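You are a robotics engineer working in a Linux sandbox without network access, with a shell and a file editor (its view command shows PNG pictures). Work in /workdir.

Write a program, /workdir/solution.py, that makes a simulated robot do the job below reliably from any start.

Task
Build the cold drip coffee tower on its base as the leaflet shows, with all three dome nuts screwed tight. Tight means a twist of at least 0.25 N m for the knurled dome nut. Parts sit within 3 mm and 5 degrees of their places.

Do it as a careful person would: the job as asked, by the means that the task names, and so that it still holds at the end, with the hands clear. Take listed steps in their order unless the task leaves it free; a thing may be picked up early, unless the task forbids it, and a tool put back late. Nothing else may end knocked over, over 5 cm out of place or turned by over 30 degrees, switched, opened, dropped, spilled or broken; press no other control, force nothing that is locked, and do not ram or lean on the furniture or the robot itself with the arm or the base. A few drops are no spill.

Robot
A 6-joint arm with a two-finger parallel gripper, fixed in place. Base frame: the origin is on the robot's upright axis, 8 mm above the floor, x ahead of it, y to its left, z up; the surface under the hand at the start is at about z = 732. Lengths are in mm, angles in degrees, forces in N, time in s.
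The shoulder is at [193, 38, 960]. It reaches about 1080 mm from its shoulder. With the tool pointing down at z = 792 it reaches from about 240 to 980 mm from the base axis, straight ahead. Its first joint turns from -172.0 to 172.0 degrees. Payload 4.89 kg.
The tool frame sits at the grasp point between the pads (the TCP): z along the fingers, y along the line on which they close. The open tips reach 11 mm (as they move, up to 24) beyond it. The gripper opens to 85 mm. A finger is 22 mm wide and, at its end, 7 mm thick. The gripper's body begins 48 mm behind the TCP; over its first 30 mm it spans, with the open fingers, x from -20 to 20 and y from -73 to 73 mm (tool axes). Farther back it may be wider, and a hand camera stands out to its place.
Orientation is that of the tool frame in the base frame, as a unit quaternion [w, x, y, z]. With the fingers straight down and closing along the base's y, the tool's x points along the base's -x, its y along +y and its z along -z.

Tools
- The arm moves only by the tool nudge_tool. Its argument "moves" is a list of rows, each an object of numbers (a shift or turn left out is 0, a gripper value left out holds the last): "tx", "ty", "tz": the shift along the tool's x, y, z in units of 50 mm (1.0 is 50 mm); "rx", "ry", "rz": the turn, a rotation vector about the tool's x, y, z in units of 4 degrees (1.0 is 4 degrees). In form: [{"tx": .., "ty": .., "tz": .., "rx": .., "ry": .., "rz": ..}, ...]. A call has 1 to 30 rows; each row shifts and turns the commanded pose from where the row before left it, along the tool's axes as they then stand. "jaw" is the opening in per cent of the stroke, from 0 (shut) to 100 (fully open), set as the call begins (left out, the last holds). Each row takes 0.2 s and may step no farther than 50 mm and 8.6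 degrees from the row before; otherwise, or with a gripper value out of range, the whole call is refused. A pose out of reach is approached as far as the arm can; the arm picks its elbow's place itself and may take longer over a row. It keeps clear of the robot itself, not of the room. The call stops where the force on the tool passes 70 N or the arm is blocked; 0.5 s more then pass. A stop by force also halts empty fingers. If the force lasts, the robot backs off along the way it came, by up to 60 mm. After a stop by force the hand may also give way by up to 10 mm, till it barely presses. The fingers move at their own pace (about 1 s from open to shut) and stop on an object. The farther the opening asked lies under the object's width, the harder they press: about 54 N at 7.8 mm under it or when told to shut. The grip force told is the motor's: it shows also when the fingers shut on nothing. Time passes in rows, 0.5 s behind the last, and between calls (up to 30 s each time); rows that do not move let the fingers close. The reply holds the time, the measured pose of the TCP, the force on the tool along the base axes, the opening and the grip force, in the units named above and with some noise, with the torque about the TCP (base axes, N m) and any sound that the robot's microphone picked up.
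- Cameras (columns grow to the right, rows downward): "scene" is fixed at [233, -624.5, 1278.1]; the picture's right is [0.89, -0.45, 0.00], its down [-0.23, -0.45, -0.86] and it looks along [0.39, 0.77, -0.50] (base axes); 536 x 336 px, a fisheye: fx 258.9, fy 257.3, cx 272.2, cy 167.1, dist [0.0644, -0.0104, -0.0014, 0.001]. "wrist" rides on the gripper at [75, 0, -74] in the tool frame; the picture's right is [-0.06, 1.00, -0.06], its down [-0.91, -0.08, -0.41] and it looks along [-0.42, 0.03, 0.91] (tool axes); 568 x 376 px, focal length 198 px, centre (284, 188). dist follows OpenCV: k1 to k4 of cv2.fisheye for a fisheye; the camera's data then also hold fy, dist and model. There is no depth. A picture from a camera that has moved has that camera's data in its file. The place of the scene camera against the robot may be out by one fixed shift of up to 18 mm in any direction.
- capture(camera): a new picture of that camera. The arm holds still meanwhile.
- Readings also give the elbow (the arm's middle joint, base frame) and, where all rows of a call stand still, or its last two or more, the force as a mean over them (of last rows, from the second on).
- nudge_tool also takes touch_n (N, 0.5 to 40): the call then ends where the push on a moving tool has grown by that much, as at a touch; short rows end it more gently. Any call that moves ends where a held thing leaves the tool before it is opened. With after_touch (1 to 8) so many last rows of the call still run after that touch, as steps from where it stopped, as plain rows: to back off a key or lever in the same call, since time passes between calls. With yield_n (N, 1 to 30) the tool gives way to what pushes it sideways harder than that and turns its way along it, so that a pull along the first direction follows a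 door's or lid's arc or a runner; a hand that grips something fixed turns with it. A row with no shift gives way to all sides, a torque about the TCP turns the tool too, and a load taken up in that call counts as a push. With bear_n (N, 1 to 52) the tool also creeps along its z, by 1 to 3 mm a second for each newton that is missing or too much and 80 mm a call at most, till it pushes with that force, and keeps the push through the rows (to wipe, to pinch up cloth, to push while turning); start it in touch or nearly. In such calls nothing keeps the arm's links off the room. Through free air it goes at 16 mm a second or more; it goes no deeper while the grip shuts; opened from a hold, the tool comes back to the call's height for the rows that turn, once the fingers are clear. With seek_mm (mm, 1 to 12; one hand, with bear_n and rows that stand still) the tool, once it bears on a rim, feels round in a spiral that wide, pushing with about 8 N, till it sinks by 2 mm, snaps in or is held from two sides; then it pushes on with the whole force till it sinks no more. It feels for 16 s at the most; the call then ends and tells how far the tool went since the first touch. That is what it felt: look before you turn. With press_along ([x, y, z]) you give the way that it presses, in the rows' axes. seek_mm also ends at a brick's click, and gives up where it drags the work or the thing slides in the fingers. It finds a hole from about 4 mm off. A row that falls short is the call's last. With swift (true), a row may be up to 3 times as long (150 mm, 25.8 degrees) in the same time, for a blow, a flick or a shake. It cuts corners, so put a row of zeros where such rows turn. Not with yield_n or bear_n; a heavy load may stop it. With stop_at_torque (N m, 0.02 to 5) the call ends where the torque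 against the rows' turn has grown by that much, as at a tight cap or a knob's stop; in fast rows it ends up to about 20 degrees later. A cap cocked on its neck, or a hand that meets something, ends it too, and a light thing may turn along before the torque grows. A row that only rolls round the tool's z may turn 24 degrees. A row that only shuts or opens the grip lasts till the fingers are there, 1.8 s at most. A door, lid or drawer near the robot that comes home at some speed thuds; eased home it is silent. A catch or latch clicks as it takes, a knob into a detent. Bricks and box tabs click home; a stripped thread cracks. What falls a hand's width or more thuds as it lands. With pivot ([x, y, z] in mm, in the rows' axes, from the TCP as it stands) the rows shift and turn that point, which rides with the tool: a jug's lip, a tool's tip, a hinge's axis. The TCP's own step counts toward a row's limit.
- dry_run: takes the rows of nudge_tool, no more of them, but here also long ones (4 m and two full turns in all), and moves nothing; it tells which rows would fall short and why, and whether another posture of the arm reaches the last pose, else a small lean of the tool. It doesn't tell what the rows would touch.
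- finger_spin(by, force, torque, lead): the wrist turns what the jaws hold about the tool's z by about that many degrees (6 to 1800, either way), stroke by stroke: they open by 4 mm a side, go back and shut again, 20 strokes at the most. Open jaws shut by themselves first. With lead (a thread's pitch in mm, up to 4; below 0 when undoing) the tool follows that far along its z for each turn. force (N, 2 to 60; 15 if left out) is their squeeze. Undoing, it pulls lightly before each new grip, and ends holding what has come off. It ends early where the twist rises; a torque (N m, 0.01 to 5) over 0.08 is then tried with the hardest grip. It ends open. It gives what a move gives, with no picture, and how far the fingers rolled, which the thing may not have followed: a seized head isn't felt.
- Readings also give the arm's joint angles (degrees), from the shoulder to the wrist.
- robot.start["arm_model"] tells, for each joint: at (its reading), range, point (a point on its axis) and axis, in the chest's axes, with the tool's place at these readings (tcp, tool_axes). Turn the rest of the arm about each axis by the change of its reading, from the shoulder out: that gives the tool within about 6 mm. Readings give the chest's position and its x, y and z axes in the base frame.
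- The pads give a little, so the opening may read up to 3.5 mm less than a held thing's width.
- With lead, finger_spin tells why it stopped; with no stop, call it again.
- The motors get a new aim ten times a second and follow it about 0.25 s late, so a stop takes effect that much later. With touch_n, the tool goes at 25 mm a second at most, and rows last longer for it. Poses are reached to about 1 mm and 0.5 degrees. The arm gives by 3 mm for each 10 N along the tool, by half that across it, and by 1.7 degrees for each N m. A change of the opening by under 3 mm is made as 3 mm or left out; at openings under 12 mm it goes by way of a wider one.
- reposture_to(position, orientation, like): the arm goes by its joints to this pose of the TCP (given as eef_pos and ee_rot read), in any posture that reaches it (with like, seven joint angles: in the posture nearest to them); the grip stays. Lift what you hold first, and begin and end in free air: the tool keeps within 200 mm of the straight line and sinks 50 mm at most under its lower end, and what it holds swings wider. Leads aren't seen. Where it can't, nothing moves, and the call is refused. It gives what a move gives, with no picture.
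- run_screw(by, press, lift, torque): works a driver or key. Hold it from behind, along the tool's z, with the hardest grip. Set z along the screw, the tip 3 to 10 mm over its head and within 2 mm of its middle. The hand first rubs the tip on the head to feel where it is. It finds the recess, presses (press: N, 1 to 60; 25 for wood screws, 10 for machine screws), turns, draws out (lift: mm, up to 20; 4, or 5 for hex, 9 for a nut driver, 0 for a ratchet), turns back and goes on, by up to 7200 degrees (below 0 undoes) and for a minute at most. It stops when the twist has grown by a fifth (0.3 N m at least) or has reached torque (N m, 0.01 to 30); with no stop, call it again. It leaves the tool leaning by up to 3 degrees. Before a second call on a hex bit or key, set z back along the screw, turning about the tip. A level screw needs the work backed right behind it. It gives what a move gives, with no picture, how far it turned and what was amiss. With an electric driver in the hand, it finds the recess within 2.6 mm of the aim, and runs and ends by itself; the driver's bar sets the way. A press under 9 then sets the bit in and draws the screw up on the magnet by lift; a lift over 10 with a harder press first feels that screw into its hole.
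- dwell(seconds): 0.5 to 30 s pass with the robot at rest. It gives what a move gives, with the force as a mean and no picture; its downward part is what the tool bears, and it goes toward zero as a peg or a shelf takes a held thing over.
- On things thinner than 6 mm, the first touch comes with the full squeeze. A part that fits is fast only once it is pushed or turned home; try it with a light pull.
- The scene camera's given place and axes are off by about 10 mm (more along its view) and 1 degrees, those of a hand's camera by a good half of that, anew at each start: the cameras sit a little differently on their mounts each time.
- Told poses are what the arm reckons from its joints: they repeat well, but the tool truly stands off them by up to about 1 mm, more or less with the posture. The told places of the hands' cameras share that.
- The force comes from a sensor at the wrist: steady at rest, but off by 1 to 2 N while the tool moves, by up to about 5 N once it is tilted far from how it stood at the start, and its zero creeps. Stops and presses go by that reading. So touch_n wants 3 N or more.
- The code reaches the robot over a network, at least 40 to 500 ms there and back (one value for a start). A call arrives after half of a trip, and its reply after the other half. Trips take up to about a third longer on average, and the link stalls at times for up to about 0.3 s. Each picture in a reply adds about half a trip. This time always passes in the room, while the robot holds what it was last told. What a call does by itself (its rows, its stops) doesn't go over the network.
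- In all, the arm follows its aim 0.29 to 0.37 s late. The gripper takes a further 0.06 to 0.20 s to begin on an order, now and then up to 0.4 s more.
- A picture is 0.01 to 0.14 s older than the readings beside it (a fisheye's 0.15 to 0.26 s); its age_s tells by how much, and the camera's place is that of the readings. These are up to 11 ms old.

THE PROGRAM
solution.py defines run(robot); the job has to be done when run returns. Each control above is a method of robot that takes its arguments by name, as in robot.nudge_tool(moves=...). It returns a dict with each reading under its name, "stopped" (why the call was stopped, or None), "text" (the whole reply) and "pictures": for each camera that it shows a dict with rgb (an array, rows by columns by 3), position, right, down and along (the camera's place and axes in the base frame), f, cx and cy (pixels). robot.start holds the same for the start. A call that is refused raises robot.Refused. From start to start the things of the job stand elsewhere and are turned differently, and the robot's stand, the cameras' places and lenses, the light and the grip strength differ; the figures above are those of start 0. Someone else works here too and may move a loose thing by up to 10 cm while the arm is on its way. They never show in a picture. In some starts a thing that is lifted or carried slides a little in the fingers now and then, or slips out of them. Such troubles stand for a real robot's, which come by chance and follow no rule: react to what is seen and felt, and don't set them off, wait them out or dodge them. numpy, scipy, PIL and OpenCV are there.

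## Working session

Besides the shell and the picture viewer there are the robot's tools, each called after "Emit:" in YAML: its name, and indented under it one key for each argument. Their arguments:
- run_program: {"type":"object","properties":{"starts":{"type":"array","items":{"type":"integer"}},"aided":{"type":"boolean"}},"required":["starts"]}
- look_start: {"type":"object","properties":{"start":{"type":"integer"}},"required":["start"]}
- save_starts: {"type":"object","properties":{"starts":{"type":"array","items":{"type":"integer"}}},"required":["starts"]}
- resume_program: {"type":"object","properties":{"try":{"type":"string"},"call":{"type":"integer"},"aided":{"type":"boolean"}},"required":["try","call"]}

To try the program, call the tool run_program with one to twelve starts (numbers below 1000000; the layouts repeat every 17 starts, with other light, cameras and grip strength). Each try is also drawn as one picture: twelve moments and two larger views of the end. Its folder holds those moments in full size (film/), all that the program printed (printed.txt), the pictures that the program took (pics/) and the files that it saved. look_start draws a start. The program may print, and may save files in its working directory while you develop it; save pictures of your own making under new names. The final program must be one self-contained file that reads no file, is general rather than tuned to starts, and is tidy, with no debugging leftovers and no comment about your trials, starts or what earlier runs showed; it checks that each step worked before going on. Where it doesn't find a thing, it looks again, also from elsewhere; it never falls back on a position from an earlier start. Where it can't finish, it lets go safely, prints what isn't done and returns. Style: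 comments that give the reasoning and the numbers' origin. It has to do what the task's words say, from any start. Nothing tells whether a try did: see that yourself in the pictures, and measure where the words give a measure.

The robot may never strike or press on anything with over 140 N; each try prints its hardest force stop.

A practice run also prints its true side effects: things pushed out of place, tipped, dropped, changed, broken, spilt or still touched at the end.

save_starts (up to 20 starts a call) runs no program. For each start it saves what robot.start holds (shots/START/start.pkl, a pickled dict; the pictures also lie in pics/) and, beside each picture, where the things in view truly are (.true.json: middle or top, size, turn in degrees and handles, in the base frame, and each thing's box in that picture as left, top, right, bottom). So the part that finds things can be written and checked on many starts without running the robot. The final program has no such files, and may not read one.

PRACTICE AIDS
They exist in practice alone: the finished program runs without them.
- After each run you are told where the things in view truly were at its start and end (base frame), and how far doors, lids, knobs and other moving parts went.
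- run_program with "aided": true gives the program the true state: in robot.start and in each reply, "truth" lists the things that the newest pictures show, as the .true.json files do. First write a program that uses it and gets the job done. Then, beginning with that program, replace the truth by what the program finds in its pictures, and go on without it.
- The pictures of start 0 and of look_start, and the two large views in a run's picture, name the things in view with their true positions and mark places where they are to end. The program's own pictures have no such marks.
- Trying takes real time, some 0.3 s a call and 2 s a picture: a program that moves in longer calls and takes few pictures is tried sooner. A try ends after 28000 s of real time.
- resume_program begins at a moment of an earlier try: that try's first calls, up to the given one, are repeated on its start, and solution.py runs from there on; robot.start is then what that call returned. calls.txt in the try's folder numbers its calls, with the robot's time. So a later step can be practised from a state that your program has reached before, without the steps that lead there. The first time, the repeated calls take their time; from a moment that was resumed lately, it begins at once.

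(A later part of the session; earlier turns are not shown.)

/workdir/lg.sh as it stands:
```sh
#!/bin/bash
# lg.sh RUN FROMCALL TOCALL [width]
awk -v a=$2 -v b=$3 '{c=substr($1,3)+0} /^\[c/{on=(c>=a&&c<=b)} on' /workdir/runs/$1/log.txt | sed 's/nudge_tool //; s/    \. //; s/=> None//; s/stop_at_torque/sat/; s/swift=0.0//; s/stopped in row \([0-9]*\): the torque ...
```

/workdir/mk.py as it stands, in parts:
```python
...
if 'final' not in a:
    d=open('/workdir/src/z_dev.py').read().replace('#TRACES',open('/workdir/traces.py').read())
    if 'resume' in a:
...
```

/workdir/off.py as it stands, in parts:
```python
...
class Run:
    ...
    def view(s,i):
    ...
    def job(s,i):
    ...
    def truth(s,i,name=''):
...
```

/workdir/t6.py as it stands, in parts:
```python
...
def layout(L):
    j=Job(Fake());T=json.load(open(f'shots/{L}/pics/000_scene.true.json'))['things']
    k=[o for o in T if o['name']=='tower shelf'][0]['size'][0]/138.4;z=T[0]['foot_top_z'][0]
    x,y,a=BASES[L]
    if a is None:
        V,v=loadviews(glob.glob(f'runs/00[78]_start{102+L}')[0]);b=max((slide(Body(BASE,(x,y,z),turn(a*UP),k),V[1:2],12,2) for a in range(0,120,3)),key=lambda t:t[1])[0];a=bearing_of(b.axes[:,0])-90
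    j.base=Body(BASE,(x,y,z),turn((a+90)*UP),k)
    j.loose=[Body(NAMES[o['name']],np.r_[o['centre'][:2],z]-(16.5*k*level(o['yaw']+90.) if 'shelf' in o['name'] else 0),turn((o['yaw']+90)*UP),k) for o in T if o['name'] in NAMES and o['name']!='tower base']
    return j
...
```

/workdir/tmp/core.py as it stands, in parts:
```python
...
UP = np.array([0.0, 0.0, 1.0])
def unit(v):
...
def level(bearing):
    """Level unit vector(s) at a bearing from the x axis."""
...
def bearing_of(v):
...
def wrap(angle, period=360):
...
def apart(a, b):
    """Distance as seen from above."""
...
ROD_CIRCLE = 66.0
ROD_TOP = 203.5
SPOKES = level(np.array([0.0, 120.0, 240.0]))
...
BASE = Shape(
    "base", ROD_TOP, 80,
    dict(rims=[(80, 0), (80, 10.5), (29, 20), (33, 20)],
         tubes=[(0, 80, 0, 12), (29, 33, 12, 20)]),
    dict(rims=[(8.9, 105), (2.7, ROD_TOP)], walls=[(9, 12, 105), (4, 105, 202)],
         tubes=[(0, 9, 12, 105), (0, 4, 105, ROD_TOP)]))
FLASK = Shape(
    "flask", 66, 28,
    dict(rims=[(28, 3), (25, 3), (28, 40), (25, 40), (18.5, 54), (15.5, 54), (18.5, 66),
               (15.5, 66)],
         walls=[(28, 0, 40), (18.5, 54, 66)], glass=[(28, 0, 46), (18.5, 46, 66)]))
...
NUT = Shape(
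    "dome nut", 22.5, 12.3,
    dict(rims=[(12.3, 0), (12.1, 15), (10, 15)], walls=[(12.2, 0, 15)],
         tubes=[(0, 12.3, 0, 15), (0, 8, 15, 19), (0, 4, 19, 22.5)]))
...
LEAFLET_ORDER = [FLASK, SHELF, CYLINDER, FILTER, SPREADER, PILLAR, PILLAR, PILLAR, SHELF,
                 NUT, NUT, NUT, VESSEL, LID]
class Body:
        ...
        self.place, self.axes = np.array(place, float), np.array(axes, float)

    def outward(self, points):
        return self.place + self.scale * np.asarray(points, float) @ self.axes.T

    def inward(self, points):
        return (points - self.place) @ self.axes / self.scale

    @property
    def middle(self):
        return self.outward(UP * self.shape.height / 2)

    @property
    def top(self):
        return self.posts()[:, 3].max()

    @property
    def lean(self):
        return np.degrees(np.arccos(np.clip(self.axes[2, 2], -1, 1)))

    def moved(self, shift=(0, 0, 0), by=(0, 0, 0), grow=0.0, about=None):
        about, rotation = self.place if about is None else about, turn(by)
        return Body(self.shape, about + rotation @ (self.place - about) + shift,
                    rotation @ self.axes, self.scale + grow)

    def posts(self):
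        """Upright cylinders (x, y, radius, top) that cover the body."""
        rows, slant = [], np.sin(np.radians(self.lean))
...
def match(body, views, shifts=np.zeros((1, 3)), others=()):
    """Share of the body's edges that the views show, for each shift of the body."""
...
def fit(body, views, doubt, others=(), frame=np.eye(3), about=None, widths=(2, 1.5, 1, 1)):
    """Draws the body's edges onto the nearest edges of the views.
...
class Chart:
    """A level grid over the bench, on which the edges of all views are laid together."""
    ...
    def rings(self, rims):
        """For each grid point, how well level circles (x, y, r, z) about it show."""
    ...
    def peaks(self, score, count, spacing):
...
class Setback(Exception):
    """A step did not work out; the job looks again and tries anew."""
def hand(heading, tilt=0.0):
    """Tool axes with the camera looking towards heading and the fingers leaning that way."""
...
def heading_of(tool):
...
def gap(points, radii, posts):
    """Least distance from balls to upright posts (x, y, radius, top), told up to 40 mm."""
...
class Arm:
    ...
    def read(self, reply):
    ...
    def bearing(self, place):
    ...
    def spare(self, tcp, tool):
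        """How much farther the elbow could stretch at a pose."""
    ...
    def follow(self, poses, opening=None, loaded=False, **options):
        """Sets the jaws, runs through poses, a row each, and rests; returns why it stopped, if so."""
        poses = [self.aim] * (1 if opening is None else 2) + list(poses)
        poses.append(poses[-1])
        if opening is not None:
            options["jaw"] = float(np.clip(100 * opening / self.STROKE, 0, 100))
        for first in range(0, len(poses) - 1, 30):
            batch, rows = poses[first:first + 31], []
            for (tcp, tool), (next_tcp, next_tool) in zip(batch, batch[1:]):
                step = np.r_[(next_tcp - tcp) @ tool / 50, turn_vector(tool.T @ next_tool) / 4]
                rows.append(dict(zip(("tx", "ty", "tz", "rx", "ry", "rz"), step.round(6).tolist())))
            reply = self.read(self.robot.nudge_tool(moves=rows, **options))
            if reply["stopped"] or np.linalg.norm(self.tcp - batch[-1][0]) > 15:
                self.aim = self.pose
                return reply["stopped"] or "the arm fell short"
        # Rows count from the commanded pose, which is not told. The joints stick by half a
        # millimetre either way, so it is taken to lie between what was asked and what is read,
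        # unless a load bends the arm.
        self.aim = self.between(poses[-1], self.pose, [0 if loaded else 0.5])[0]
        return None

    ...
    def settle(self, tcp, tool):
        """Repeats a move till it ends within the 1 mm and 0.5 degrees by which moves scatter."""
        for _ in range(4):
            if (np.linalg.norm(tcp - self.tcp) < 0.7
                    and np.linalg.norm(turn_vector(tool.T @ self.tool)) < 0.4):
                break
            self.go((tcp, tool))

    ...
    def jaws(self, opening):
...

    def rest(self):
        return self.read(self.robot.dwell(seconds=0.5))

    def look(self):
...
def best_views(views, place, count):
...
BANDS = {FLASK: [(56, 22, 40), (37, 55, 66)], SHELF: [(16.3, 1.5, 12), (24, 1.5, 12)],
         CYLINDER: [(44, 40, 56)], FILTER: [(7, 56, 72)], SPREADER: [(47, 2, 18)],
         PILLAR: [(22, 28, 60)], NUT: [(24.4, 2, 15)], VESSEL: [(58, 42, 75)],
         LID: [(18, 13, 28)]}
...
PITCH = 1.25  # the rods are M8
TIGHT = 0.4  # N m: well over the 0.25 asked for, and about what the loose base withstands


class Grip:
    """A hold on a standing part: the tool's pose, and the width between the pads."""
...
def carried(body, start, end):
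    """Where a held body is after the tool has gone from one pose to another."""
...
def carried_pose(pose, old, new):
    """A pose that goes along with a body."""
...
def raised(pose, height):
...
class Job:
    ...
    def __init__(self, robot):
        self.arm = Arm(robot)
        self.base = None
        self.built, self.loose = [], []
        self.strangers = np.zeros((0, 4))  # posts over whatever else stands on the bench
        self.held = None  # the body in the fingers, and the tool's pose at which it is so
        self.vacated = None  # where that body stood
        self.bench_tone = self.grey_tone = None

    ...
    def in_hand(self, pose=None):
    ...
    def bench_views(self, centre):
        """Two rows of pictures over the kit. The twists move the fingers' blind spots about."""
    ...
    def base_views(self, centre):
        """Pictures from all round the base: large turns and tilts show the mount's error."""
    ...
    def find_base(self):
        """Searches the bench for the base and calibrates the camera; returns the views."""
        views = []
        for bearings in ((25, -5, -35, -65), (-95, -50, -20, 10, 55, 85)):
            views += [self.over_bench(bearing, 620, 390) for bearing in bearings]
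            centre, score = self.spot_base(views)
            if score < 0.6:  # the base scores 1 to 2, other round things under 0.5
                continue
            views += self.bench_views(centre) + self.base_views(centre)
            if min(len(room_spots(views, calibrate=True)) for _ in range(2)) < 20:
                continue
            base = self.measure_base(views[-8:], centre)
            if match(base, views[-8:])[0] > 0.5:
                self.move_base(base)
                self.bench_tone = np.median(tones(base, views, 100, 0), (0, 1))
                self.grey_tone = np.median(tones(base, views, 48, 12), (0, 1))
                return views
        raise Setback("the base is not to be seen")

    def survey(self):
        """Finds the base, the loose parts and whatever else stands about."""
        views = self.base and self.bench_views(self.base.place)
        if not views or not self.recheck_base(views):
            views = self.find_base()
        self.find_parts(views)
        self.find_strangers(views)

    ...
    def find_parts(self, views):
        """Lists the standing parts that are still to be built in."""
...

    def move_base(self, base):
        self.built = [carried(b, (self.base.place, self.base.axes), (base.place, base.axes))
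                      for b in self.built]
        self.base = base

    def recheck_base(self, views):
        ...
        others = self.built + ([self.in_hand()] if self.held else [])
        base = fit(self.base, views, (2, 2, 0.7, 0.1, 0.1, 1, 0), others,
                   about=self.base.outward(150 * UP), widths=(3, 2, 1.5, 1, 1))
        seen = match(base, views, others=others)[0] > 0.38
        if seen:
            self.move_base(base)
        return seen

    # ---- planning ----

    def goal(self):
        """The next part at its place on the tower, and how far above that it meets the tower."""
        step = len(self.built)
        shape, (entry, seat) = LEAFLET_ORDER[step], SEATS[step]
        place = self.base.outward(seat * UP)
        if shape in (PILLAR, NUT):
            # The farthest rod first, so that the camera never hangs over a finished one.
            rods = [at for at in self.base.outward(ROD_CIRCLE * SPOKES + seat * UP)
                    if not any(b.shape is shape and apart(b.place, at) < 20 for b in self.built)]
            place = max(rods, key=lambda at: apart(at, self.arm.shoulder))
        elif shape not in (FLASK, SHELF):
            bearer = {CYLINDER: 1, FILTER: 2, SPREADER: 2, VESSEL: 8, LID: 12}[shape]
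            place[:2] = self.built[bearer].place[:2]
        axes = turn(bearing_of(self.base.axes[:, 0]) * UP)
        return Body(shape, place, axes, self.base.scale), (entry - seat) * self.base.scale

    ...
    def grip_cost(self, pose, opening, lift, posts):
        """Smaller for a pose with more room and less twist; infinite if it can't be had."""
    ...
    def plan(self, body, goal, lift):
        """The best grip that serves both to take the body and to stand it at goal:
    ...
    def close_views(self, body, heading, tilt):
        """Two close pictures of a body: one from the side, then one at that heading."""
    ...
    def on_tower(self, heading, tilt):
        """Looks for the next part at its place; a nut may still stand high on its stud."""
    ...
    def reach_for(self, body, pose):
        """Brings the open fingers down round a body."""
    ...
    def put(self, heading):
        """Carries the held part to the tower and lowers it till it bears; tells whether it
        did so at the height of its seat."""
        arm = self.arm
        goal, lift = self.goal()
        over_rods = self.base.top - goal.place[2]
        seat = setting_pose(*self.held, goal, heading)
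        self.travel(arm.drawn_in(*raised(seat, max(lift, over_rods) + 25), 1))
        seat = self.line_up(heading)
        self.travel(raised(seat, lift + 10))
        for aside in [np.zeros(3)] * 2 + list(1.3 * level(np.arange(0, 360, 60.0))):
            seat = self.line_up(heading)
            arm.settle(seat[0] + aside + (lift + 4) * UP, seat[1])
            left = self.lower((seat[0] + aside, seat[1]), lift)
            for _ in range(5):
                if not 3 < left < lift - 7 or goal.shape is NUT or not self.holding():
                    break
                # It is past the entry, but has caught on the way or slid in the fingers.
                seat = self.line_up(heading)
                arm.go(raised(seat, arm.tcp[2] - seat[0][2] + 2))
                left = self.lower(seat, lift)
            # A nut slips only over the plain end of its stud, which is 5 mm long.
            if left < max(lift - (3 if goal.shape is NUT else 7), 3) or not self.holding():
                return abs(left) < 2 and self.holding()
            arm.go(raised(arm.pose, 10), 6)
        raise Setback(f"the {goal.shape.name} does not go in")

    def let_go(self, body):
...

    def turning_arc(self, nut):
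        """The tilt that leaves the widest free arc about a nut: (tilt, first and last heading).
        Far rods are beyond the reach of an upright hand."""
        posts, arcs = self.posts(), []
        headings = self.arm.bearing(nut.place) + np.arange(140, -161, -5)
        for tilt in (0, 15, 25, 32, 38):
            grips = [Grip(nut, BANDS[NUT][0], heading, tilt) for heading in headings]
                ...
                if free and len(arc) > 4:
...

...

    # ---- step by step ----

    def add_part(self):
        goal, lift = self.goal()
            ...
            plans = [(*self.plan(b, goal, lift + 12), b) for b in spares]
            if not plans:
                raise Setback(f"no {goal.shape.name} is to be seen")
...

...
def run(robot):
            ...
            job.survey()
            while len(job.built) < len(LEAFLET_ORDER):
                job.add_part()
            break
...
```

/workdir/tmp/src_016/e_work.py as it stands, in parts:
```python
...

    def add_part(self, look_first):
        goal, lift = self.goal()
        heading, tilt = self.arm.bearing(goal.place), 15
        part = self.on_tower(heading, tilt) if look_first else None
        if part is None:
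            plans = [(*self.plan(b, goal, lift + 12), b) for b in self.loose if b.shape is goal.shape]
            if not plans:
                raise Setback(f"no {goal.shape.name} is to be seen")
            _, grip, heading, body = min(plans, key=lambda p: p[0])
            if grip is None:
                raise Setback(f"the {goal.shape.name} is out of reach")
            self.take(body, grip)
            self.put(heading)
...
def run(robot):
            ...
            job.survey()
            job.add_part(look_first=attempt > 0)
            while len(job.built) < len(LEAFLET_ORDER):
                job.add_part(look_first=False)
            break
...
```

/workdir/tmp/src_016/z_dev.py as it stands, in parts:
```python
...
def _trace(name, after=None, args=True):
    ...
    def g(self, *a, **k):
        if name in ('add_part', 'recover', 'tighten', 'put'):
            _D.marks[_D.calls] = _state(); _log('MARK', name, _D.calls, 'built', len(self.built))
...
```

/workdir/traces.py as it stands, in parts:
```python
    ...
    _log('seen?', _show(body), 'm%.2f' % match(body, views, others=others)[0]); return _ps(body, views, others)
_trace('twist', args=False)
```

```bash
cd /workdir && cat > ed.py <<'EOF'
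def sub(f,a,b,n=1):
    s=open(f).read(); assert s.count(a)>=1,(f,a); open(f,'w').write(s.replace(a,b) if n==0 else s.replace(a,b,n))
def cut(f,a,b,new):
    s=open(f).read(); i=s.index(a); j=s.index(b,i) if b else len(s); open(f,'w').write(s[:i]+new+s[j:])
A,B,C,D,E='src/a_shapes.py','src/b_vision.py','src/c_arm.py','src/d_job.py','src/e_work.py'
EOF
python3 - <<'EOF'
from ed import *
cut(D,'    def move_base(self, base):','    # ---- planning','''    def built_on(self, base):
        return [carried(b, (self.base.place, self.base.axes), (base.place, base.axes))
                for b in self.built]

    def recheck_base(self, views, span=0):
        """Follows the base, which stands loose, to where these views show it, if they do, up to
        span away. This also takes out the arm's own error in the posture that it works in."""
        held = [self.in_hand()] if self.held else []

        def showing(base):
            tower = [base] + self.built_on(base) + held
            return np.mean([match(b, views, others=[o for o in tower if o is not b])[0]
                            for b in tower[:len(tower) - len(held)] if not b.shape.round])

        starts = [self.base]
        if span:
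            chart, k = Chart(views, self.base.place, span + 90, 1.5), self.base.scale
            plate = chart.rings(np.array([[0, 0, 80 * k, self.base.place[2] + z * k] for z in (0, 10.5)]))
            for place in chart.peaks(plate, 2, 8):
                shift = np.r_[place - self.base.place[:2], 0]
                starts.append(max((self.base.moved(shift, a * UP) for a in range(-60, 60, 2)), key=showing))
        fits = [fit(start, views, (2, 2, 0.7, 0.1, 0.1, 1, 0), self.built_on(start) + held,
                    about=start.outward(150 * UP), widths=(3, 2, 1.5, 1, 1)) for start in starts]
        base = max(fits, key=showing)
        if showing(base) < 0.38:
            return False
        self.base, self.built = base, self.built_on(base)
        return True

''')
sub(D,'                self.move_base(base)\n','                self.base = base\n')
cut(D,'        views = self.base and self.bench_views','        self.find_parts(views)','''        if self.base is None:
            views = self.find_base()
        else:
            views = self.bench_views(self.base.place)
            if not self.recheck_base(best_views(views, self.base.middle, 4), 200):
                views += self.base_views(self.base.place)
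                if not self.recheck_base(views[-8:], 200):
                    raise Setback("the base is no longer to be seen")
''')
cut(D,'''            # The farthest rod first''','''        elif shape not in (FLASK''','''            # The farthest rod first, so that the camera never hangs over a finished one.
            rods = self.base.outward(self.rods_without(shape) + seat * UP)
            place = max(rods, key=lambda at: apart(at, self.arm.shoulder))
''')
sub(D,'''    def goal(self):''','''    def rods_without(self, shape):
        """The places, in the base's frame, of the rods that bear no such part yet."""
        taken = [self.base.inward(b.place) for b in self.built if b.shape is shape]
        return np.array([rod for rod in ROD_CIRCLE * SPOKES if all(apart(rod, at) > 20 for at in taken)])

    def goal(self):''')
sub(D,'TIGHT = 0.4  # N m: well over the 0.25 asked for, and about what the loose base withstands\n',
 'ROD_END = (8, 192, ROD_TOP)  # the band on a rod that stands out of the upper shelf\nTIGHT = 0.4  # N m: well over the 0.25 asked for, and about what the loose base withstands\n')
sub(C,'''    def rest(self):
        return self.read(self.robot.dwell(seconds=0.5))
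''','''    @property
    def side(self):
        """The hand's heading, counted from the bearing at which it stands."""
        return wrap(heading_of(self.aim[1]) - self.bearing(self.tcp))

    def twirl(self, tcp, side, pace, **options):
        """Rolls the upright hand to that side, by pace a row, while it goes to tcp."""
        count = int(np.ceil(abs(side - self.side) / pace)) or 1
        places = np.linspace(self.aim[0], tcp, count + 1)[1:]
        headings = self.bearing(self.tcp) + np.linspace(self.side, side, count + 1)[1:]
        return self.follow(zip(places, map(hand, headings)), swift=pace > 8, **options)
''')
cut(E,'    def turning_arc(self, nut):','    # ---- step by step','''    def spare_for_nuts(self, base):
        """How much farther an upright hand could reach, over the farthest bare rod."""
        return min(self.arm.spare(at, hand(0))
                   for at in base.outward(self.rods_without(NUT) + (ROD_TOP + 50) * UP))

    def towing_ways(self, rod):
        """Free ways to tow the tower into reach by a rod: (cost, the base at every 4 mm).
        The plate's far rim trails behind that rod like a cart's axle."""
        posts = np.vstack([self.strangers] + [b.posts() for b in self.loose])
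        shaft = (ROD_CIRCLE + BASE.radius) * self.base.scale
        for way in -4 * level(self.arm.bearing(self.base.place) + np.arange(-80, 81, 10)):
            path, room = [self.base], 40
            least = min(gap(self.base.place[None], BASE.radius * self.base.scale, posts), 8)
            while len(path) < 60 and room >= least:
                base, hitch = path[-1], path[-1].outward(rod)
                if self.spare_for_nuts(base) > 16:
                    yield len(path) + 200 / max(room, 1), path
                    break
                swing = np.degrees(np.cross(unit(hitch - base.place), way)[2] / shaft)
                path.append(base.moved(way, swing * UP, about=hitch))
                room = min(room, gap(path[-1].place[None], BASE.radius * base.scale, posts))

    def plan_tow(self):
        """The best hold on a bare rod's end, and the way to go with it."""
        plans, posts = [], np.vstack([b.posts() for b in self.built])
        for rod in self.rods_without(NUT):
            grips = [Grip(self.base, ROD_END, self.arm.bearing(self.base.place) + side, tilt, rod)
                     for side in range(-60, 61, 30) for tilt in (0, 4, 8, 14, 22, 30)]
            costs = [self.grip_cost(g.pose, g.width + 14, 25, posts) + g.tilt / 2 for g in grips]
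            if min(costs) < np.inf:
                plans += [(min(costs) + cost, grips[np.argmin(costs)], path)
                          for cost, path in self.towing_ways(rod)]
        if not plans:
            raise Setback("there is no room to draw the tower near")
        return min(plans, key=lambda plan: plan[0])[1:]

    def draw_near(self):
        """Slides the tower towards the robot if an upright hand can't reach all nuts. A leaning
        hand would reach them, but in swinging round a nut it drags the loose base about."""
        arm = self.arm
        for _ in range(8):
            if self.spare_for_nuts(self.base) > 7:
                return
            grip, path = self.plan_tow()
            path = path[:16]  # at most 60 mm, then another look
            arm.jaws(grip.width + 14)
            self.reach_for(self.base, grip.pose)
            arm.jaws(0)
            if abs(arm.opening - grip.width) > 4:
                raise Setback("the fingers missed the rod")
            # A slight lift keeps the tower from tipping over its near rim.
            poses = [raised(carried_pose(grip.pose, self.base, base), 1.5) for base in path]
            stopped = arm.follow(poses + [raised(poses[-1], -1.5)], touch_n=25)
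            self.let_go(self.base)
            if not stopped:
                self.base, self.built = path[-1], self.built_on(path[-1])
            if not self.recheck_base(self.close_views(self.base, arm.bearing(self.base.place), 15), 70):
                raise Setback("the base is not where it was drawn")
        raise Setback("the tower does not come near")

    def screw_down(self, nut):
        """Runs a nut from where it stands on its rod down to the shelf, and tightens it."""
        arm, height = self.arm, nut.place[2] - self.goal()[0].place[2]
        first, last = 140, -160  # what the last joint allows, with some to spare
        grip = Grip(nut, BANDS[NUT][0], arm.bearing(nut.place) + first, 0, 8 * UP)
        seat = grip.tcp - (8 * nut.scale + height - 1) * UP
        wide, squeeze = grip.width + 9, grip.width - 5
        arm.jaws(wide)
        self.reach_for(nut, (seat + height * UP, grip.tool))
        for _ in range(int((height + 2) / PITCH * 360 / (first - last)) + 3):
            arm.twirl(seat + height * UP, first, 22, opening=wide)
            arm.jaws(squeeze)
            if abs(arm.opening - grip.width) > 4:
                raise Setback("the fingers have lost the nut")
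            # About 50 N holds well; a harder grip makes the tower chatter on the bench.
            squeeze = max(squeeze + np.clip((arm.reply["gripper_force"] - 50) / 20, -1, 1), 12)
            # On the last turn the hand bears down by 5 mm (12 N), so that the base stays put,
            # and goes slowly, as the stop comes 0.3 s late. A free nut takes 0.04 N m.
            lower = max(height - PITCH * (first - last) / 360, 0)
            press, pace = (0, 22) if lower > 1 else (5, 6)
            if press:
                arm.twirl(seat + (height - press) * UP, first, 8, loaded=True)
            snug = arm.twirl(seat + (lower - press) * UP, last, pace, loaded=True, stop_at_torque=0.12)
            height = max(height - PITCH * (first - arm.side) / 360, 0)
            if press or snug:
                arm.twirl(seat + height * UP, arm.side, 8, loaded=True)
            if snug:
                arm.twirl(seat + height * UP, max(arm.side, -60), 22, opening=wide)
                if self.tighten(seat + height * UP, squeeze, wide):
                    return
        raise Setback("the nut does not get tight")

    def tighten(self, tcp, squeeze, wide):
        """Turns a nut on in steps of 4 degrees, each worth some 0.08 N m; tells whether it got
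        tight. The loose base turns along from 0.2 N m on, unless the hand bears down on it."""
        arm, twists, push = self.arm, [0, 0], 30
        for _ in range(2):
            arm.jaws(squeeze)
            press, height = 0, arm.tcp[2]
            for step in range(10):
                press = np.clip(press + 0.35 * (push - arm.reply["force"][2]), 0, push / 2)
                arm.twirl(tcp - press * UP, arm.side - 4 * (step > 1), 8, loaded=True)
                twists.append(arm.reply["wrist_torque"][2])
                twist = np.mean(sorted(twists)[-2:])  # one reading scatters by 0.02 N m
                slid = arm.tcp[2] < height - 2.5
                if twist >= TIGHT or slid or step > 4 and twist < 0.08:
                    break
            arm.twirl(tcp, arm.side, 8, loaded=True)
            arm.jaws(wide)
            if twist >= TIGHT or twist < 0.08 and not slid:
                break
            push, squeeze = 15 if slid else 48, squeeze - 2
        return twist > 0.3

''')
sub(C,'''np.linalg.norm(self.tcp - batch[-1][0]) > 15:''','''not loaded and np.linalg.norm(self.tcp - batch[-1][0]) > 15:''')
sub(E,'''        self.recheck_base(views)
        goal, others''','''        if not self.recheck_base(views, 110):
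            raise Setback("the base is no longer where it was")
        goal, others''')
cut(E,'    def add_part(self):','            if not plans:','''    def add_part(self, look_first):
        """The leaflet's next step. After a setback the part may be at its place already."""
        goal = self.goal()[0]
        part = self.on_tower(self.arm.bearing(goal.place), 15) if look_first else None
        if part is None:
            if goal.shape is NUT:
                self.draw_near()
            goal, lift = self.goal()
            wanted = LEAFLET_ORDER[len(self.built):].count(goal.shape)
            likeliest = [b for b in self.loose if b.shape is goal.shape][:wanted]
            plans = [(*self.plan(b, goal, lift + 12), b) for b in likeliest]
''')
sub(E,'''            while len(job.built) < len(LEAFLET_ORDER):
                job.add_part()''','''            job.add_part(look_first=attempt > 0)
            while len(job.built) < len(LEAFLET_ORDER):
                job.add_part(look_first=False)''')
s=open('traces.py').read().replace("_trace('twist', args=False)\n","_trace('plan_tow', args=False)\n")
open('traces.py','w').write(s)
sub('src/z_dev.py',"('add_part', 'recover', 'tighten', 'put')","('add_part', 'screw_down', 'tighten', 'put')")
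EOF
sed -i 's/^        if t.get_type()==.function. and s.is_local.*$//' chk.py
cat > t7.py <<'EOF'
from t6 import *
def upto(L,n):
    j=layout(L)
    for shape in LEAFLET_ORDER[:n]:
        j.built.append(j.goal()[0]);c=[b for b in j.loose if b.shape is shape]
        if c: j.loose.remove(c[0])
    return j
if __name__=='__main__':
  for L in range(17):
    j=upto(L,9);t=time.time();b0=j.base;out=[]
    try:
        while j.spare_for_nuts(j.base)<=7:
            g,p=j.plan_tow();out.append((len(p),g.tilt,round(min(gap(b.place[None],80*b.scale,np.vstack([l.posts() for l in j.loose])) for b in p))));p=p[:16];j.base,j.built=p[-1],j.built_on(p[-1])
    except Setback as e: out.append(str(e))
    if out: print(L,out,round(apart(b0.place,j.base.place)),round(wrap(bearing_of(j.base.axes[:,0])-bearing_of(b0.axes[:,0]))),round(time.time()-t,1))
EOF
python3 t7.py; python3 chk.py tmp/core.py
cat > t8.py <<'EOF'
from off import *
for name,idx in (('017_start19',[111,112]),('017_start21',range(143,152)),('017_start30',range(112,121)),('017_start33',range(162,171)),('017_start33',[120,121]),('017_start30',[29,30]),('017_start19',[40,41])):
    r=Run(name);idx=list(idx);j=r.job(idx[-1]);V=[r.view(i) for i in idx];t=time.time()
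    if len(V)>2: V=best_views(V,j.base.middle,4)
    ok=j.recheck_base(V,200 if len(V)>2 else 110)
    print(name,len(j.built),ok,j.base.place,bearing_of(j.base.axes[:,0]).round(1),[(o['centre'],o['yaw']) for i in idx for o in r.truth(i,'base')][-1:],match(j.base,V,others=j.built),round(time.time()-t,1))
EOF
python3 t8.py
```

```text
0 [(15, 0, 37)] 49 -13 0.5
2 [(11, 0, 40)] 34 -10 0.3
4 [(28, 0, 19), (15, 0, 23)] 112 14 0.8
6 [(11, 0, 35)] 30 12 0.3
11 [(49, 4, 21), (29, 0, 15), (13, 0, 14)] 160 -21 1.0
12 [(13, 0, 40)] 40 -13 0.3
15 [(31, 0, 23), (16, 0, 24)] 99 29 0.8
16 [(36, 4, 31), (20, 0, 29), (5, 0, 31)] 121 28 1.0
undefined self in top
unused globals {'run'}
unused members set()
017_start19 9 True [ 893.37 -123.07  741.71] 72.7 [([894.0, -122.0, 847.0], -137.0)] [0.53] 1.7
017_start21 10 True [969.06  36.51 733.79] 69.5 [([969.0, 36.0, 837.0], -142.0)] [0.62] 3.6
017_start30 9 True [ 801.82 -374.27  743.23] 118.9 [([802.0, -374.0, 844.0], 29.0)] [0.74] 3.4
017_start33 10 True [ 959.46 -177.45  732.82] 130.7 [([959.0, -176.0, 835.0], -79.0)] [0.64] 3.5
017_start33 9 True [ 961.4  -196.48  732.58] 115.5 [([962.0, -195.0, 835.0], -94.0)] [0.55] 1.7
017_start30 1 True [ 713.77 -281.57  742.51] 88.4 [([714.0, -281.0, 844.0], -122.0)] [0.78] 0.3
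017_start19 2 True [ 897.03 -119.52  740.51] 74.7 [] [0.83] 0.6
```

```bash
cd /workdir && python3 - <<'EOF'
from ed import *
sub(E,'''first, 0, 8 * UP)
        seat = grip.tcp - (8 * nut.scale + height - 1) * UP
''','''first, 0)
        seat = grip.tcp - (height - 1) * UP
''')
sub(D,'''        return np.array([rod for rod in ROD_CIRCLE * SPOKES if all(apart(rod, at) > 20 for at in taken)])''',
'''        return np.array([rod for rod in self.rods if all(apart(rod, at) > 20 for at in taken)])''')
cut(D,'    def rods_without(self','    def goal(self','''    def rods_without(self, shape):
        """The places, in the base's frame, of the rods that bear no such part yet."""
        return self.rods[LEAFLET_ORDER[:len(self.built)].count(shape):]

''')
cut(D,'''            # The farthest rod first''','''        elif shape not in (FLASK''','''            place = self.base.outward(self.rods_without(shape)[0] + seat * UP)
''')
sub(D,'''                self.base = base
''','''                # The farthest rod first, so that the camera never hangs over a finished one.
                self.rods = np.array(sorted(ROD_CIRCLE * SPOKES, reverse=True,
                                            key=lambda rod: apart(base.outward(rod), self.arm.shoulder)))
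                self.base = base
''')
sub(D,'        self.base = None\n','        self.base = self.rods = None\n')
sub(E,'range(4):\n        try','range(5):\n        try')
EOF
python3 t7.py | head -3; python3 chk.py tmp/core.py; ./mk.py
```

```text
undefined self in top
unused globals {'run'}
unused members set()
1616 linesTraceback (most recent call last):
  File "/workdir/t7.py", line 10, in <module>
    j=upto(L,9);t=time.time();b0=j.base;out=[]
  File "/workdir/t7.py", line 5, in upto
    j.built.append(j.goal()[0]);c=[b for b in j.loose if b.shape is shape]
                   ~~~~~~^^
  File "/workdir/tmp/core.py", line 1116, in goal
    place = self.base.outward(self.rods_without(shape)[0] + seat * UP)
                              ~~~~~~~~~~~~~~~~~^^^^^^^
  File "/workdir/tmp/core.py", line 1108, in rods_without
    return self.rods[LEAFLET_ORDER[:len(self.built)].count(shape):]
           ~~~~~~~~~^^^^^^^^^^^^^^^^^^^^^^^^^^^^^^^^^^^^^^^^^^^^^^^
TypeError: 'NoneType' object is not subscriptable
```

Emit:
run_program:
  starts: [30,19,28,22]
  aided: true

```text
start 30: the program ran to its end; ended at 1158 s after 582 calls; force stops 0; side effects: none; picture: runs/022_start30/film.png
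truly, at the start (base frame, mm): drip flask middle [588.0, -459.0, 775.0], turned -102.0 degrees; tower shelf middle [868.0, -161.0, 748.0], turned 13.0 degrees; tower shelf middle [793.0, -2.0, 748.0], turned -146.0 degrees; coffee cylinder middle [613.0, -155.0, 770.0], turned -36.0 degrees; ceramic filter middle [459.0, -433.0, 779.0], turned 180.0 degrees; drip spreader middle [367.0, -252.0, 751.0], turned -107.0 degrees; tower pillar middle [601.0, -335.0, 772.0], turned 3.0 degrees; tower pillar middle [395.0, -382.0, 772.0], turned -125.0 degrees; tower pillar middle [670.0, -110.0, 772.0], turned 11.0 degrees; water vessel middle [504.0, -505.0, 779.0], turned 11.0 degrees; tower lid middle [527.0, -356.0, 756.0], turned 136.0 degrees; knurled dome nut middle [631.0, -87.0, 753.0], turned 71.0 degrees; knurled dome nut middle [486.0, -314.0, 753.0], turned -104.0 degrees; knurled dome nut middle [554.0, -233.0, 753.0], turned -10.0 degrees; tower base middle [714.0, -281.0, 844.0], turned -122.0 degrees; thumb nut middle [914.0, 129.0, 750.0], turned -111.0 degrees
truly, at the end (base frame, mm): drip flask middle [696.0, -270.0, 789.0], turned 174.0 degrees; tower shelf middle [712.0, -266.0, 926.0], turned -75.0 degrees; tower shelf middle [692.0, -286.0, 854.0], turned 165.0 degrees; coffee cylinder middle [696.0, -271.0, 854.0], turned -121.0 degrees; drip spreader middle [697.0, -270.0, 885.0], turned -162.0 degrees; tower pillar middle [649.0, -222.0, 890.0], turned -85.0 degrees; tower pillar middle [760.0, -253.0, 890.0], turned -167.0 degrees; tower pillar middle [678.0, -333.0, 890.0], turned -69.0 degrees; water vessel middle [696.0, -270.0, 955.0], turned 39.0 degrees; tower lid middle [696.0, -270.0, 1001.0], turned 153.0 degrees; knurled dome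 nut middle [678.0, -333.0, 943.0], turned 115.0 degrees; knurled dome nut middle [649.0, -223.0, 943.0], turned 11.0 degrees; knurled dome nut middle [760.0, -253.0, 943.0], turned 78.0 degrees; tower base middle [696.0, -269.0, 844.0], turned 165.0 degrees; drip tower leaflet middle [808.0, -541.0, 882.0], turned -147.0 degrees
The tower is built.
built 14 calls 582 pics 153 clock 1158 real 1353 cpu 65

start 19: the program ran to its end; ended at 1373 s after 680 calls; force stops 0; side effects: none; picture: runs/022_start19/film.png
truly, at the start (base frame, mm): drip flask middle [763.0, -20.0, 776.0], turned 105.0 degrees; tower shelf middle [982.0, 7.0, 748.0], turned -163.0 degrees; tower shelf middle [852.0, 163.0, 748.0], turned 129.0 degrees; coffee cylinder middle [676.0, -285.0, 770.0], turned 157.0 degrees; ceramic filter middle [676.0, -42.0, 780.0], turned -31.0 degrees; drip spreader middle [978.0, 182.0, 751.0], turned -156.0 degrees; tower pillar middle [788.0, -218.0, 773.0], turned -158.0 degrees; tower pillar middle [764.0, 54.0, 773.0], turned -117.0 degrees; tower pillar middle [689.0, 37.0, 773.0], turned -85.0 degrees; water vessel middle [624.0, -154.0, 780.0], turned -128.0 degrees; tower lid middle [526.0, -209.0, 756.0], turned -116.0 degrees; knurled dome nut middle [776.0, -304.0, 753.0], turned -20.0 degrees; knurled dome nut middle [730.0, -84.0, 753.0], turned -144.0 degrees
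truly, at the end (base frame, mm): drip flask middle [866.0, -121.0, 790.0], turned 82.0 degrees; tower shelf middle [873.0, -135.0, 931.0], turned -151.0 degrees; tower shelf middle [849.0, -120.0, 857.0], turned 89.0 degrees; coffee cylinder middle [865.0, -120.0, 857.0], turned -174.0 degrees; ceramic filter middle [865.0, -120.0, 869.0], turned -43.0 degrees; drip spreader middle [865.0, -119.0, 889.0], turned -178.0 degrees; tower pillar middle [798.0, -120.0, 894.0], turned 180.0 degrees; tower pillar middle [900.0, -62.0, 894.0], turned -139.0 degrees; tower pillar middle [899.0, -179.0, 894.0], turned -118.0 degrees; water vessel middle [865.0, -120.0, 962.0], turned -117.0 degrees; tower lid middle [865.0, -121.0, 1009.0], turned -98.0 degrees; knurled dome nut middle [899.0, -180.0, 949.0], turned -90.0 degrees; knurled dome nut middle [900.0, -62.0, 949.0], turned -118.0 degrees; knurled dome nut middle [798.0, -120.0, 949.0], turned 112.0 degrees; tower base middle [866.0, -121.0, 847.0], turned -151.0 degrees; drip tower leaflet middle [1093.0, -246.0, 869.0], turned -140.0 degrees
Setback: the lid does not sit in its place
Setback: no lid is to be seen
Setback: no lid is to be seen
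Setback: no lid is to be seen
Setback: no lid is to be seen
Not done: lid
built 13 calls 680 pics 206 clock 1373 real 1435 cpu 101

start 28: the program ran to its end; ended at 552 s after 264 calls; force stops 0; side effects: none; picture: runs/022_start28/film.png
truly, at the start (base frame, mm): drip flask middle [795.0, -220.0, 774.0], turned 17.0 degrees; tower shelf middle [1077.0, -17.0, 747.0], turned 70.0 degrees; tower shelf middle [959.0, 98.0, 747.0], turned -121.0 degrees; coffee cylinder middle [881.0, -321.0, 769.0], turned 131.0 degrees; ceramic filter middle [699.0, -77.0, 778.0], turned -69.0 degrees; drip spreader middle [648.0, -221.0, 750.0], turned -119.0 degrees; tower pillar middle [889.0, 181.0, 771.0], turned 61.0 degrees; tower pillar middle [747.0, -121.0, 771.0], turned 162.0 degrees; tower pillar middle [906.0, -12.0, 771.0], turned 37.0 degrees; water vessel middle [683.0, -333.0, 779.0], turned -118.0 degrees; tower lid middle [830.0, 56.0, 755.0], turned 177.0 degrees; knurled dome nut middle [680.0, -179.0, 752.0], turned -143.0 degrees; knurled dome nut middle [826.0, -99.0, 752.0], turned -89.0 degrees; knurled dome nut middle [1031.0, 219.0, 752.0], turned -139.0 degrees
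truly, at the end (base frame, mm): drip flask middle [966.0, -143.0, 789.0], turned 20.0 degrees; tower shelf middle [1077.0, -17.0, 747.0], turned 70.0 degrees; tower shelf middle [981.0, -147.0, 855.0], turned -104.0 degrees; coffee cylinder middle [964.0, -144.0, 855.0], turned -171.0 degrees; ceramic filter middle [964.0, -144.0, 877.0], turned -52.0 degrees; drip spreader middle [648.0, -221.0, 750.0], turned -119.0 degrees; tower pillar middle [889.0, 181.0, 771.0], turned 61.0 degrees; tower pillar middle [747.0, -121.0, 771.0], turned 162.0 degrees; tower pillar middle [906.0, -12.0, 771.0], turned 37.0 degrees; water vessel middle [683.0, -333.0, 779.0], turned -118.0 degrees; tower lid middle [830.0, 56.0, 755.0], turned 177.0 degrees; knurled dome nut middle [680.0, -179.0, 752.0], turned -143.0 degrees; knurled dome nut middle [826.0, -99.0, 752.0], turned -89.0 degrees; knurled dome nut middle [1031.0, 219.0, 752.0], turned -139.0 degrees; tower base middle [966.0, -143.0, 845.0], turned -103.0 degrees; drip tower leaflet middle [1151.0, -266.0, 876.0], turned -126.0 degrees
Setback: the ceramic filter does not sit in its place
Setback: no ceramic filter is to be seen
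Setback: no ceramic filter is to be seen
Setback: no ceramic filter is to be seen
Setback: no ceramic filter is to be seen
Not done: ceramic filter, drip spreader, pillar, pillar, pillar, shelf, dome nut, dome nut, dome nut, water vessel, lid
built 3 calls 264 pics 107 clock 552 real 438 cpu 89

start 22: the program ran to its end; ended at 1349 s after 563 calls; force stops 0; side effects: none; picture: runs/022_start22/film.png
truly, at the start (base frame, mm): drip flask middle [764.0, -217.0, 783.0], turned -141.0 degrees; tower shelf middle [1045.0, 70.0, 755.0], turned 64.0 degrees; tower shelf middle [909.0, 196.0, 755.0], turned 43.0 degrees; coffee cylinder middle [552.0, -96.0, 778.0], turned 5.0 degrees; ceramic filter middle [685.0, -9.0, 787.0], turned -172.0 degrees; drip spreader middle [783.0, -321.0, 759.0], turned 124.0 degrees; tower pillar middle [673.0, -112.0, 780.0], turned -75.0 degrees; tower pillar middle [709.0, -153.0, 780.0], turned 96.0 degrees; tower pillar middle [709.0, 78.0, 780.0], turned -46.0 degrees; water vessel middle [608.0, -6.0, 788.0], turned -51.0 degrees; tower lid middle [668.0, -199.0, 764.0], turned -161.0 degrees; knurled dome nut middle [647.0, 46.0, 761.0], turned 90.0 degrees; knurled dome nut middle [732.0, 35.0, 761.0], turned 11.0 degrees; knurled dome nut middle [760.0, 140.0, 761.0], turned 42.0 degrees; filter plate middle [448.0, -419.0, 758.0], turned -96.0 degrees; filter press middle [419.0, -308.0, 769.0], turned -114.0 degrees
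truly, at the end (base frame, mm): drip flask middle [830.0, -62.0, 797.0], turned -170.0 degrees; tower shelf middle [813.0, -65.0, 938.0], turned 99.0 degrees; tower shelf middle [814.0, -65.0, 864.0], turned 99.0 degrees; coffee cylinder middle [831.0, -62.0, 864.0], turned 29.0 degrees; drip spreader middle [831.0, -62.0, 896.0], turned 157.0 degrees; tower pillar middle [872.0, -115.0, 901.0], turned -71.0 degrees; tower pillar middle [763.0, -72.0, 901.0], turned 103.0 degrees; tower pillar middle [855.0, 1.0, 901.0], turned -48.0 degrees; water vessel middle [829.0, -62.0, 968.0], turned -56.0 degrees; tower lid middle [829.0, -62.0, 1015.0], turned -139.0 degrees; knurled dome nut middle [763.0, -72.0, 955.0], turned 4.0 degrees; knurled dome nut middle [872.0, -115.0, 955.0], turned -25.0 degrees; knurled dome nut middle [854.0, 1.0, 955.0], turned 7.0 degrees; tower base middle [830.0, -62.0, 854.0], turned -141.0 degrees; drip tower leaflet middle [1083.0, -216.0, 886.0], turned -136.0 degrees
The tower is built.
built 14 calls 563 pics 153 clock 1349 real 1438 cpu 63
```

```bash
cd /workdir && sed -i "s/^    j.loose=\[Body/    j.rods=np.array(sorted(ROD_CIRCLE*SPOKES,reverse=True,key=lambda r:apart(j.base.outward(r),j.arm.shoulder)))\n    j.loose=[Body/" t6.py && cat > tw.py <<'EOF'
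import sys,re,glob
for d in sorted(glob.glob('/workdir/runs/'+sys.argv[1]+'*')):
    on=False;print(d.split('/')[-1])
    for l in open(d+'/log.txt'):
        if 'MARK tighten' in l: on=True;o=[]
        m=re.search(r'-> \[.*?, .*?, (.*?)\] F \[.*?, .*?, (.*?)\] T \[.*?, .*?, (.*?)\] o (\S+) (\S+)',l)
        if on and m: o.append([float(x) for x in m.groups()])
        if on and '] tighten' in l:
            on=False;print('  g%.0f F%.0f dz%.1f'%(o[0][4],max(x[1] for x in o),o[0][0]-min(x[0] for x in o)),' '.join('%d'%round(100*x[2]) for x in o if x[1]>8),l.split('=>')[1].strip())
EOF
python3 tw.py 022; grep -h "lower\|seen? \(lid\|water\)\|on_tower.*\(lid\|water\)" runs/022_start19/log.txt | tail -14 | cut -c1-170 | head -10; for s in 30 22; do grep -h "lower\|seen? \(lid\|water\)\|on_tower.*\(lid\|water\)" runs/022_start$s/log.txt | tail -10 | cut -c1-190| sed -n '3,5p;8,10p'; done; c=$(grep "MARK put.*built 3" runs/022_start28/log.txt | sed 's/\[c\([0-9]*\).*/\1/');  ./lg.sh 022_start28 $c $((c+24)) 170
```

```text
022_start19
  g53 F25 dz2.7 -10 -6 -3 10 21 29 39 43 True
  g46 F26 dz2.4 3 -3 23 28 35 45 True
  g46 F26 dz1.4 12 16 38 43 True
022_start22
  g50 F28 dz0.5 1 -1 18 26 32 41 54 True
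  g49 F27 dz2.0 -1 3 25 33 40 33 24 16 45 True
  g52 F29 dz1.8 -1 -1 20 19 25 34 43 52 True
022_start28
022_start30
  g57 F44 dz0.3 4 6 25 27 29 40 35 31 27 33 0 0 39 47 True
  g58 F44 dz0.4 -3 -1 29 38 37 34 39 37 27 35 -10 0 45 True
  g50 F46 dz0.8 2 15 29 34 40 30 35 32 33 30 6 15 35 41 True
[c250 p88 t468] lower  => -0.61 
[c277 p97 t519] lower  => 0.15 
[c306 p106 t570] lower  => 0.43 
[c342 p117 t638] lower  => 5.63 
[c419 p128 t802] lower  => 7.56 
[c486 p139 t956] lower  => 7.54 
[c537 p145 t1082] seen? water vessel@[ 623.33 -154.2   740.87] lean0.0 err[-0.7 -0.2 -1.1] tilt0 m0.63
[c540 p146 t1086] seen? water vessel@[ 623.12 -154.24  740.88] lean0.0 err[-0.9 -0.2 -1.1] tilt0 m0.62
[c554 p150 t1109] lower  => -1.49 
[c560 p152 t1120] seen? water vessel@[ 864.44 -120.86  922.36] lean0.2 err[-0.6 -0.9 -0.6] tilt0 m0.59
[c550 p141 t1099] lower  => -2.18 
[c556 p143 t1109] seen? water vessel@[ 696.27 -270.2   918.04] lean0.1 err[ 0.3 -0.2  0. ] tilt0 m0.57
[c556 p143 t1109] on_tower  => water vessel@[ 696.27 -270.2   918.04] lean0.1 err[ 0.3 -0.2  0. ] tilt0  rel [  0.2   -0.35 175.43] off [ 0.04  0.11 -2.27]
[c575 p150 t1143] lower  => -2.42 
[c581 p152 t1153] seen? lid@[ 696.18 -269.81  986.74] lean0.1 err[ 0.2  0.2 -0.3] tilt0 m0.81
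[c581 p152 t1153] on_tower  => lid@[ 696.18 -269.81  986.74] lean0.1 err[ 0.2  0.2 -0.3] tilt0  rel [  0.16   0.17 244.26] off [-0.12  0.46 -2.44]
[c530 p141 t1275] lower  => -1.98 
[c536 p143 t1288] seen? water vessel@[828.79 -62.3  929.35] lean0.1 err[-0.2 -0.3 -0.6] tilt0 m0.60
[c536 p143 t1288] on_tower  => water vessel@[828.79 -62.3  929.35] lean0.1 err[-0.2 -0.3 -0.6] tilt0  rel [  0.07   0.73 175.79] off [-0.14  0.55 -1.95]
[c556 p150 t1331] lower  => -1.96 
[c562 p152 t1343] seen? lid@[828.97 -62.05 999.48] lean0.1 err[-0.  -0.1 -0.5] tilt0 m0.72
[c562 p152 t1343] on_tower  => lid@[828.97 -62.05 999.48] lean0.1 err[-0.  -0.1 -0.5] tilt0  rel [  0.02   1.05 244.37] off [-0.27 -0.04 -2.38]
[c139 p52 t298] check_hold ceramic filter@[699.32 -78.43 772.34] lean0.0 err[ 0.3 -1.4 2.3] tilt0 m0.58 intool [13.2 -0.1 81.2]
[c139 p52 t298] take grip(h-12 t11 w7.1)
[c139 p52 t298] MARK put 139 built 3
[c140 p52 t304] moves=21 -> [952.3 -144.5 1057.3] F [0.2 -0.6 -0.5] T [0.07 0.04 0.02] o 7.1 78.9 
[c141 p53 t304] check_hold ceramic filter@[ 954.74 -144.67 975.04] lean0.0 err[ 0.7 -0.7 2. ] tilt0 m0.73 intool [13.2 -0.1 81.2]
[c141 p53 t304] recheck_base => True base@[ 965.89 -144.46 742.45] lean0.0 yaw106.54 err[-0.1 -1.5 1.4] tilt0 m0.63
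[c142 p53 t306] moves=5 -> [961.8 -145.2 977.9] F [0.0 0.0 0.1] T [0.0 0.02 -0.01] o 7.1 78.8 
[c143 p54 t306] check_hold ceramic filter@[ 964.24 -145.37 895.64] lean0.0 err[ 0.2 -0.4 2.6] tilt0 m0.71 intool [13.2 -0.1 81.2]
[c143 p54 t306] recheck_base => True base@[ 966.03 -144.41 742.78] lean0.0 yaw106.66 err[ 0. -1.4 1.8] tilt0 m0.65
[c144 p54 t307] moves=3 -> [962.4 -145.1 971.7] F [-0.4 -0.9 -0.4] T [0.11 -0.06 0.02] o 7.1 78.9 
[c145 p54 t310] moves=9 touch_n=5.0 -> [962.5 -145.2 965.5] F [0.3 -1.0 0.7] T [0.16 0.0 0.03] o 7.1 78.9 TOUCH 9
[c145 p54 t310] lower => 51.73 
[c146 p54 t312] moves=4 -> [962.4 -145.1 974.7] F [0.0 -0.5 -0.9] T [0.08 0.0 0.0] o 7.1 79.0 
[c147 p55 t312] check_hold ceramic filter@[ 965.03 -145.56 891.9 ] lean0.3 err[ 1. -1.6 1.9] tilt0 m0.80 intool [13.1 -0.4 81.8]
[c147 p55 t312] recheck_base => True base@[ 965.89 -144.51 742.64] lean0.0 yaw106.64 err[-0.1 -1.5 1.6] tilt0 m0.65
[c148 p55 t313] moves=3 -> [962.7 -145.2 972.5] F [-0.2 -0.5 -0.9] T [0.06 -0.02 0.01] o 7.1 78.9 
[c149 p55 t316] moves=9 touch_n=5.0 -> [962.8 -145.1 965.1] F [0.4 -0.7 2.5] T [0.21 -0.09 0.03] o 7.1 78.5 
[c150 p55 t319] moves=13 touch_n=5.0 -> [962.8 -145.2 928.2] F [0.2 -0.2 -1.1] T [0.07 -0.05 0.01] o 7.1 78.4 TOUCH 12
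[c150 p55 t319] lower => 14.02 
[c151 p56 t319] check_hold ceramic filter@[ 964.9 -145.02 845.39] lean0.4 err[ 0.9 -1. 1.4] tilt0 m0.31 intool [13.1 -0.4 81.8]
[c151 p56 t319] recheck_base => True base@[ 965.94 -144.47 742.79] lean0.0 yaw106.63 err[-0.1 -1.5 1.8] tilt0 m0.74
[c152 p56 t320] moves=3 -> [962.0 -144.6 930.8] F [2.6 -0.1 -0.4] T [0.11 -0.08 -0.02] o 7.1 78.5 
[c153 p56 t322] moves=5 touch_n=5.0 -> [962.4 -144.4 925.2] F [1.4 -0.2 -0.6] T [0.12 -0.08 0.02] o 7.1 78.9 TOUCH 4
[c153 p56 t322] lower => 10.86 
[c154 p57 t322] check_hold ceramic filter@[ 964.55 -145.1 842.39] lean0.3 err[ 0.6 -1.1 1.4] tilt0 m0.34 intool [13.1 -0.4 81.8]
[c154 p57 t322] recheck_base => True base@[ 966.07 -144.39 742.77] lean0.0 yaw106.58 err[ 0.1 -1.4 1.8] tilt0 m0.75
[c155 p57 t324] moves=3 -> [962.2 -145.3 928.2] F [2.9 1.0 -1.1] T [0.11 -0.21 0.0] o 7.1 78.8 
[c156 p57 t325] moves=4 touch_n=5.0 -> [962.2 -145.3 925.1] F [0.7 -0.1 0.1] T [0.08 0.05 0.01] o 7.1 79.1 TOUCH 3
[c156 p57 t325] lower => 10.78 
[c157 p58 t325] check_hold ceramic filter@[ 964.63 -145.11 842.3 ] lean0.4 err[ 0.6 -1.1 2.3] tilt0 m0.36 intool [13.1 -0.4 81.8]
[c157 p58 t325] recheck_base => True base@[ 966.15 -144.53 742.96] lean0.0 yaw106.57 err[ 0.2 -1.5 2. ] tilt0 m0.74
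[c158 p58 t326] moves=3 -> [962.3 -144.7 926.9] F [2.0 0.6 -1.6] T [0.17 -0.2 0.01] o 7.1 78.8 
[c159 p58 t328] moves=4 touch_n=5.0 -> [962.1 -144.8 924.2] F [0.1 -0.4 -1.2] T [0.12 -0.11 0.02] o 7.1 78.8 TOUCH 4
[c159 p58 t328] lower => 9.69 
[c160 p59 t328] check_hold ceramic filter@[ 964.24 -145.35 841.39] lean0.2 err[ 0.2 -1.3 1.4] tilt0 m0.31 intool [13.1 -0.4 81.8]
[c160 p59 t328] recheck_base => True base@[ 966.13 -144.44 742.91] lean0.0 yaw106.57 err[ 0.1 -1.4 1.9] tilt0 m0.74
[c161 p59 t330] moves=3 -> [962.2 -144.6 926.9] F [-0.2 -0.6 -1.0] T [0.08 -0.05 0.01] o 7.1 79.7 
[c162 p59 t331] moves=4 touch_n=5.0 -> [962.6 -144.8 924.3] F [-0.2 -0.5 0.0] T [0.09 -0.05 0.02] o 7.1 79.1 TOUCH 3
[c162 p59 t331] lower => 9.84 
[c163 p60 t331] check_hold ceramic filter@[ 964.9 -145.28 841.49] lean0.1 err[ 0.9 -1.3 1.5] tilt0 m0.34 intool [13.1 -0.4 81.8]
[c163 p60 t331] recheck_base => True base@[ 966.17 -144.26 742.96] lean0.0 yaw106.57 err[ 0.2 -1.3 2. ] tilt0 m0.75
```

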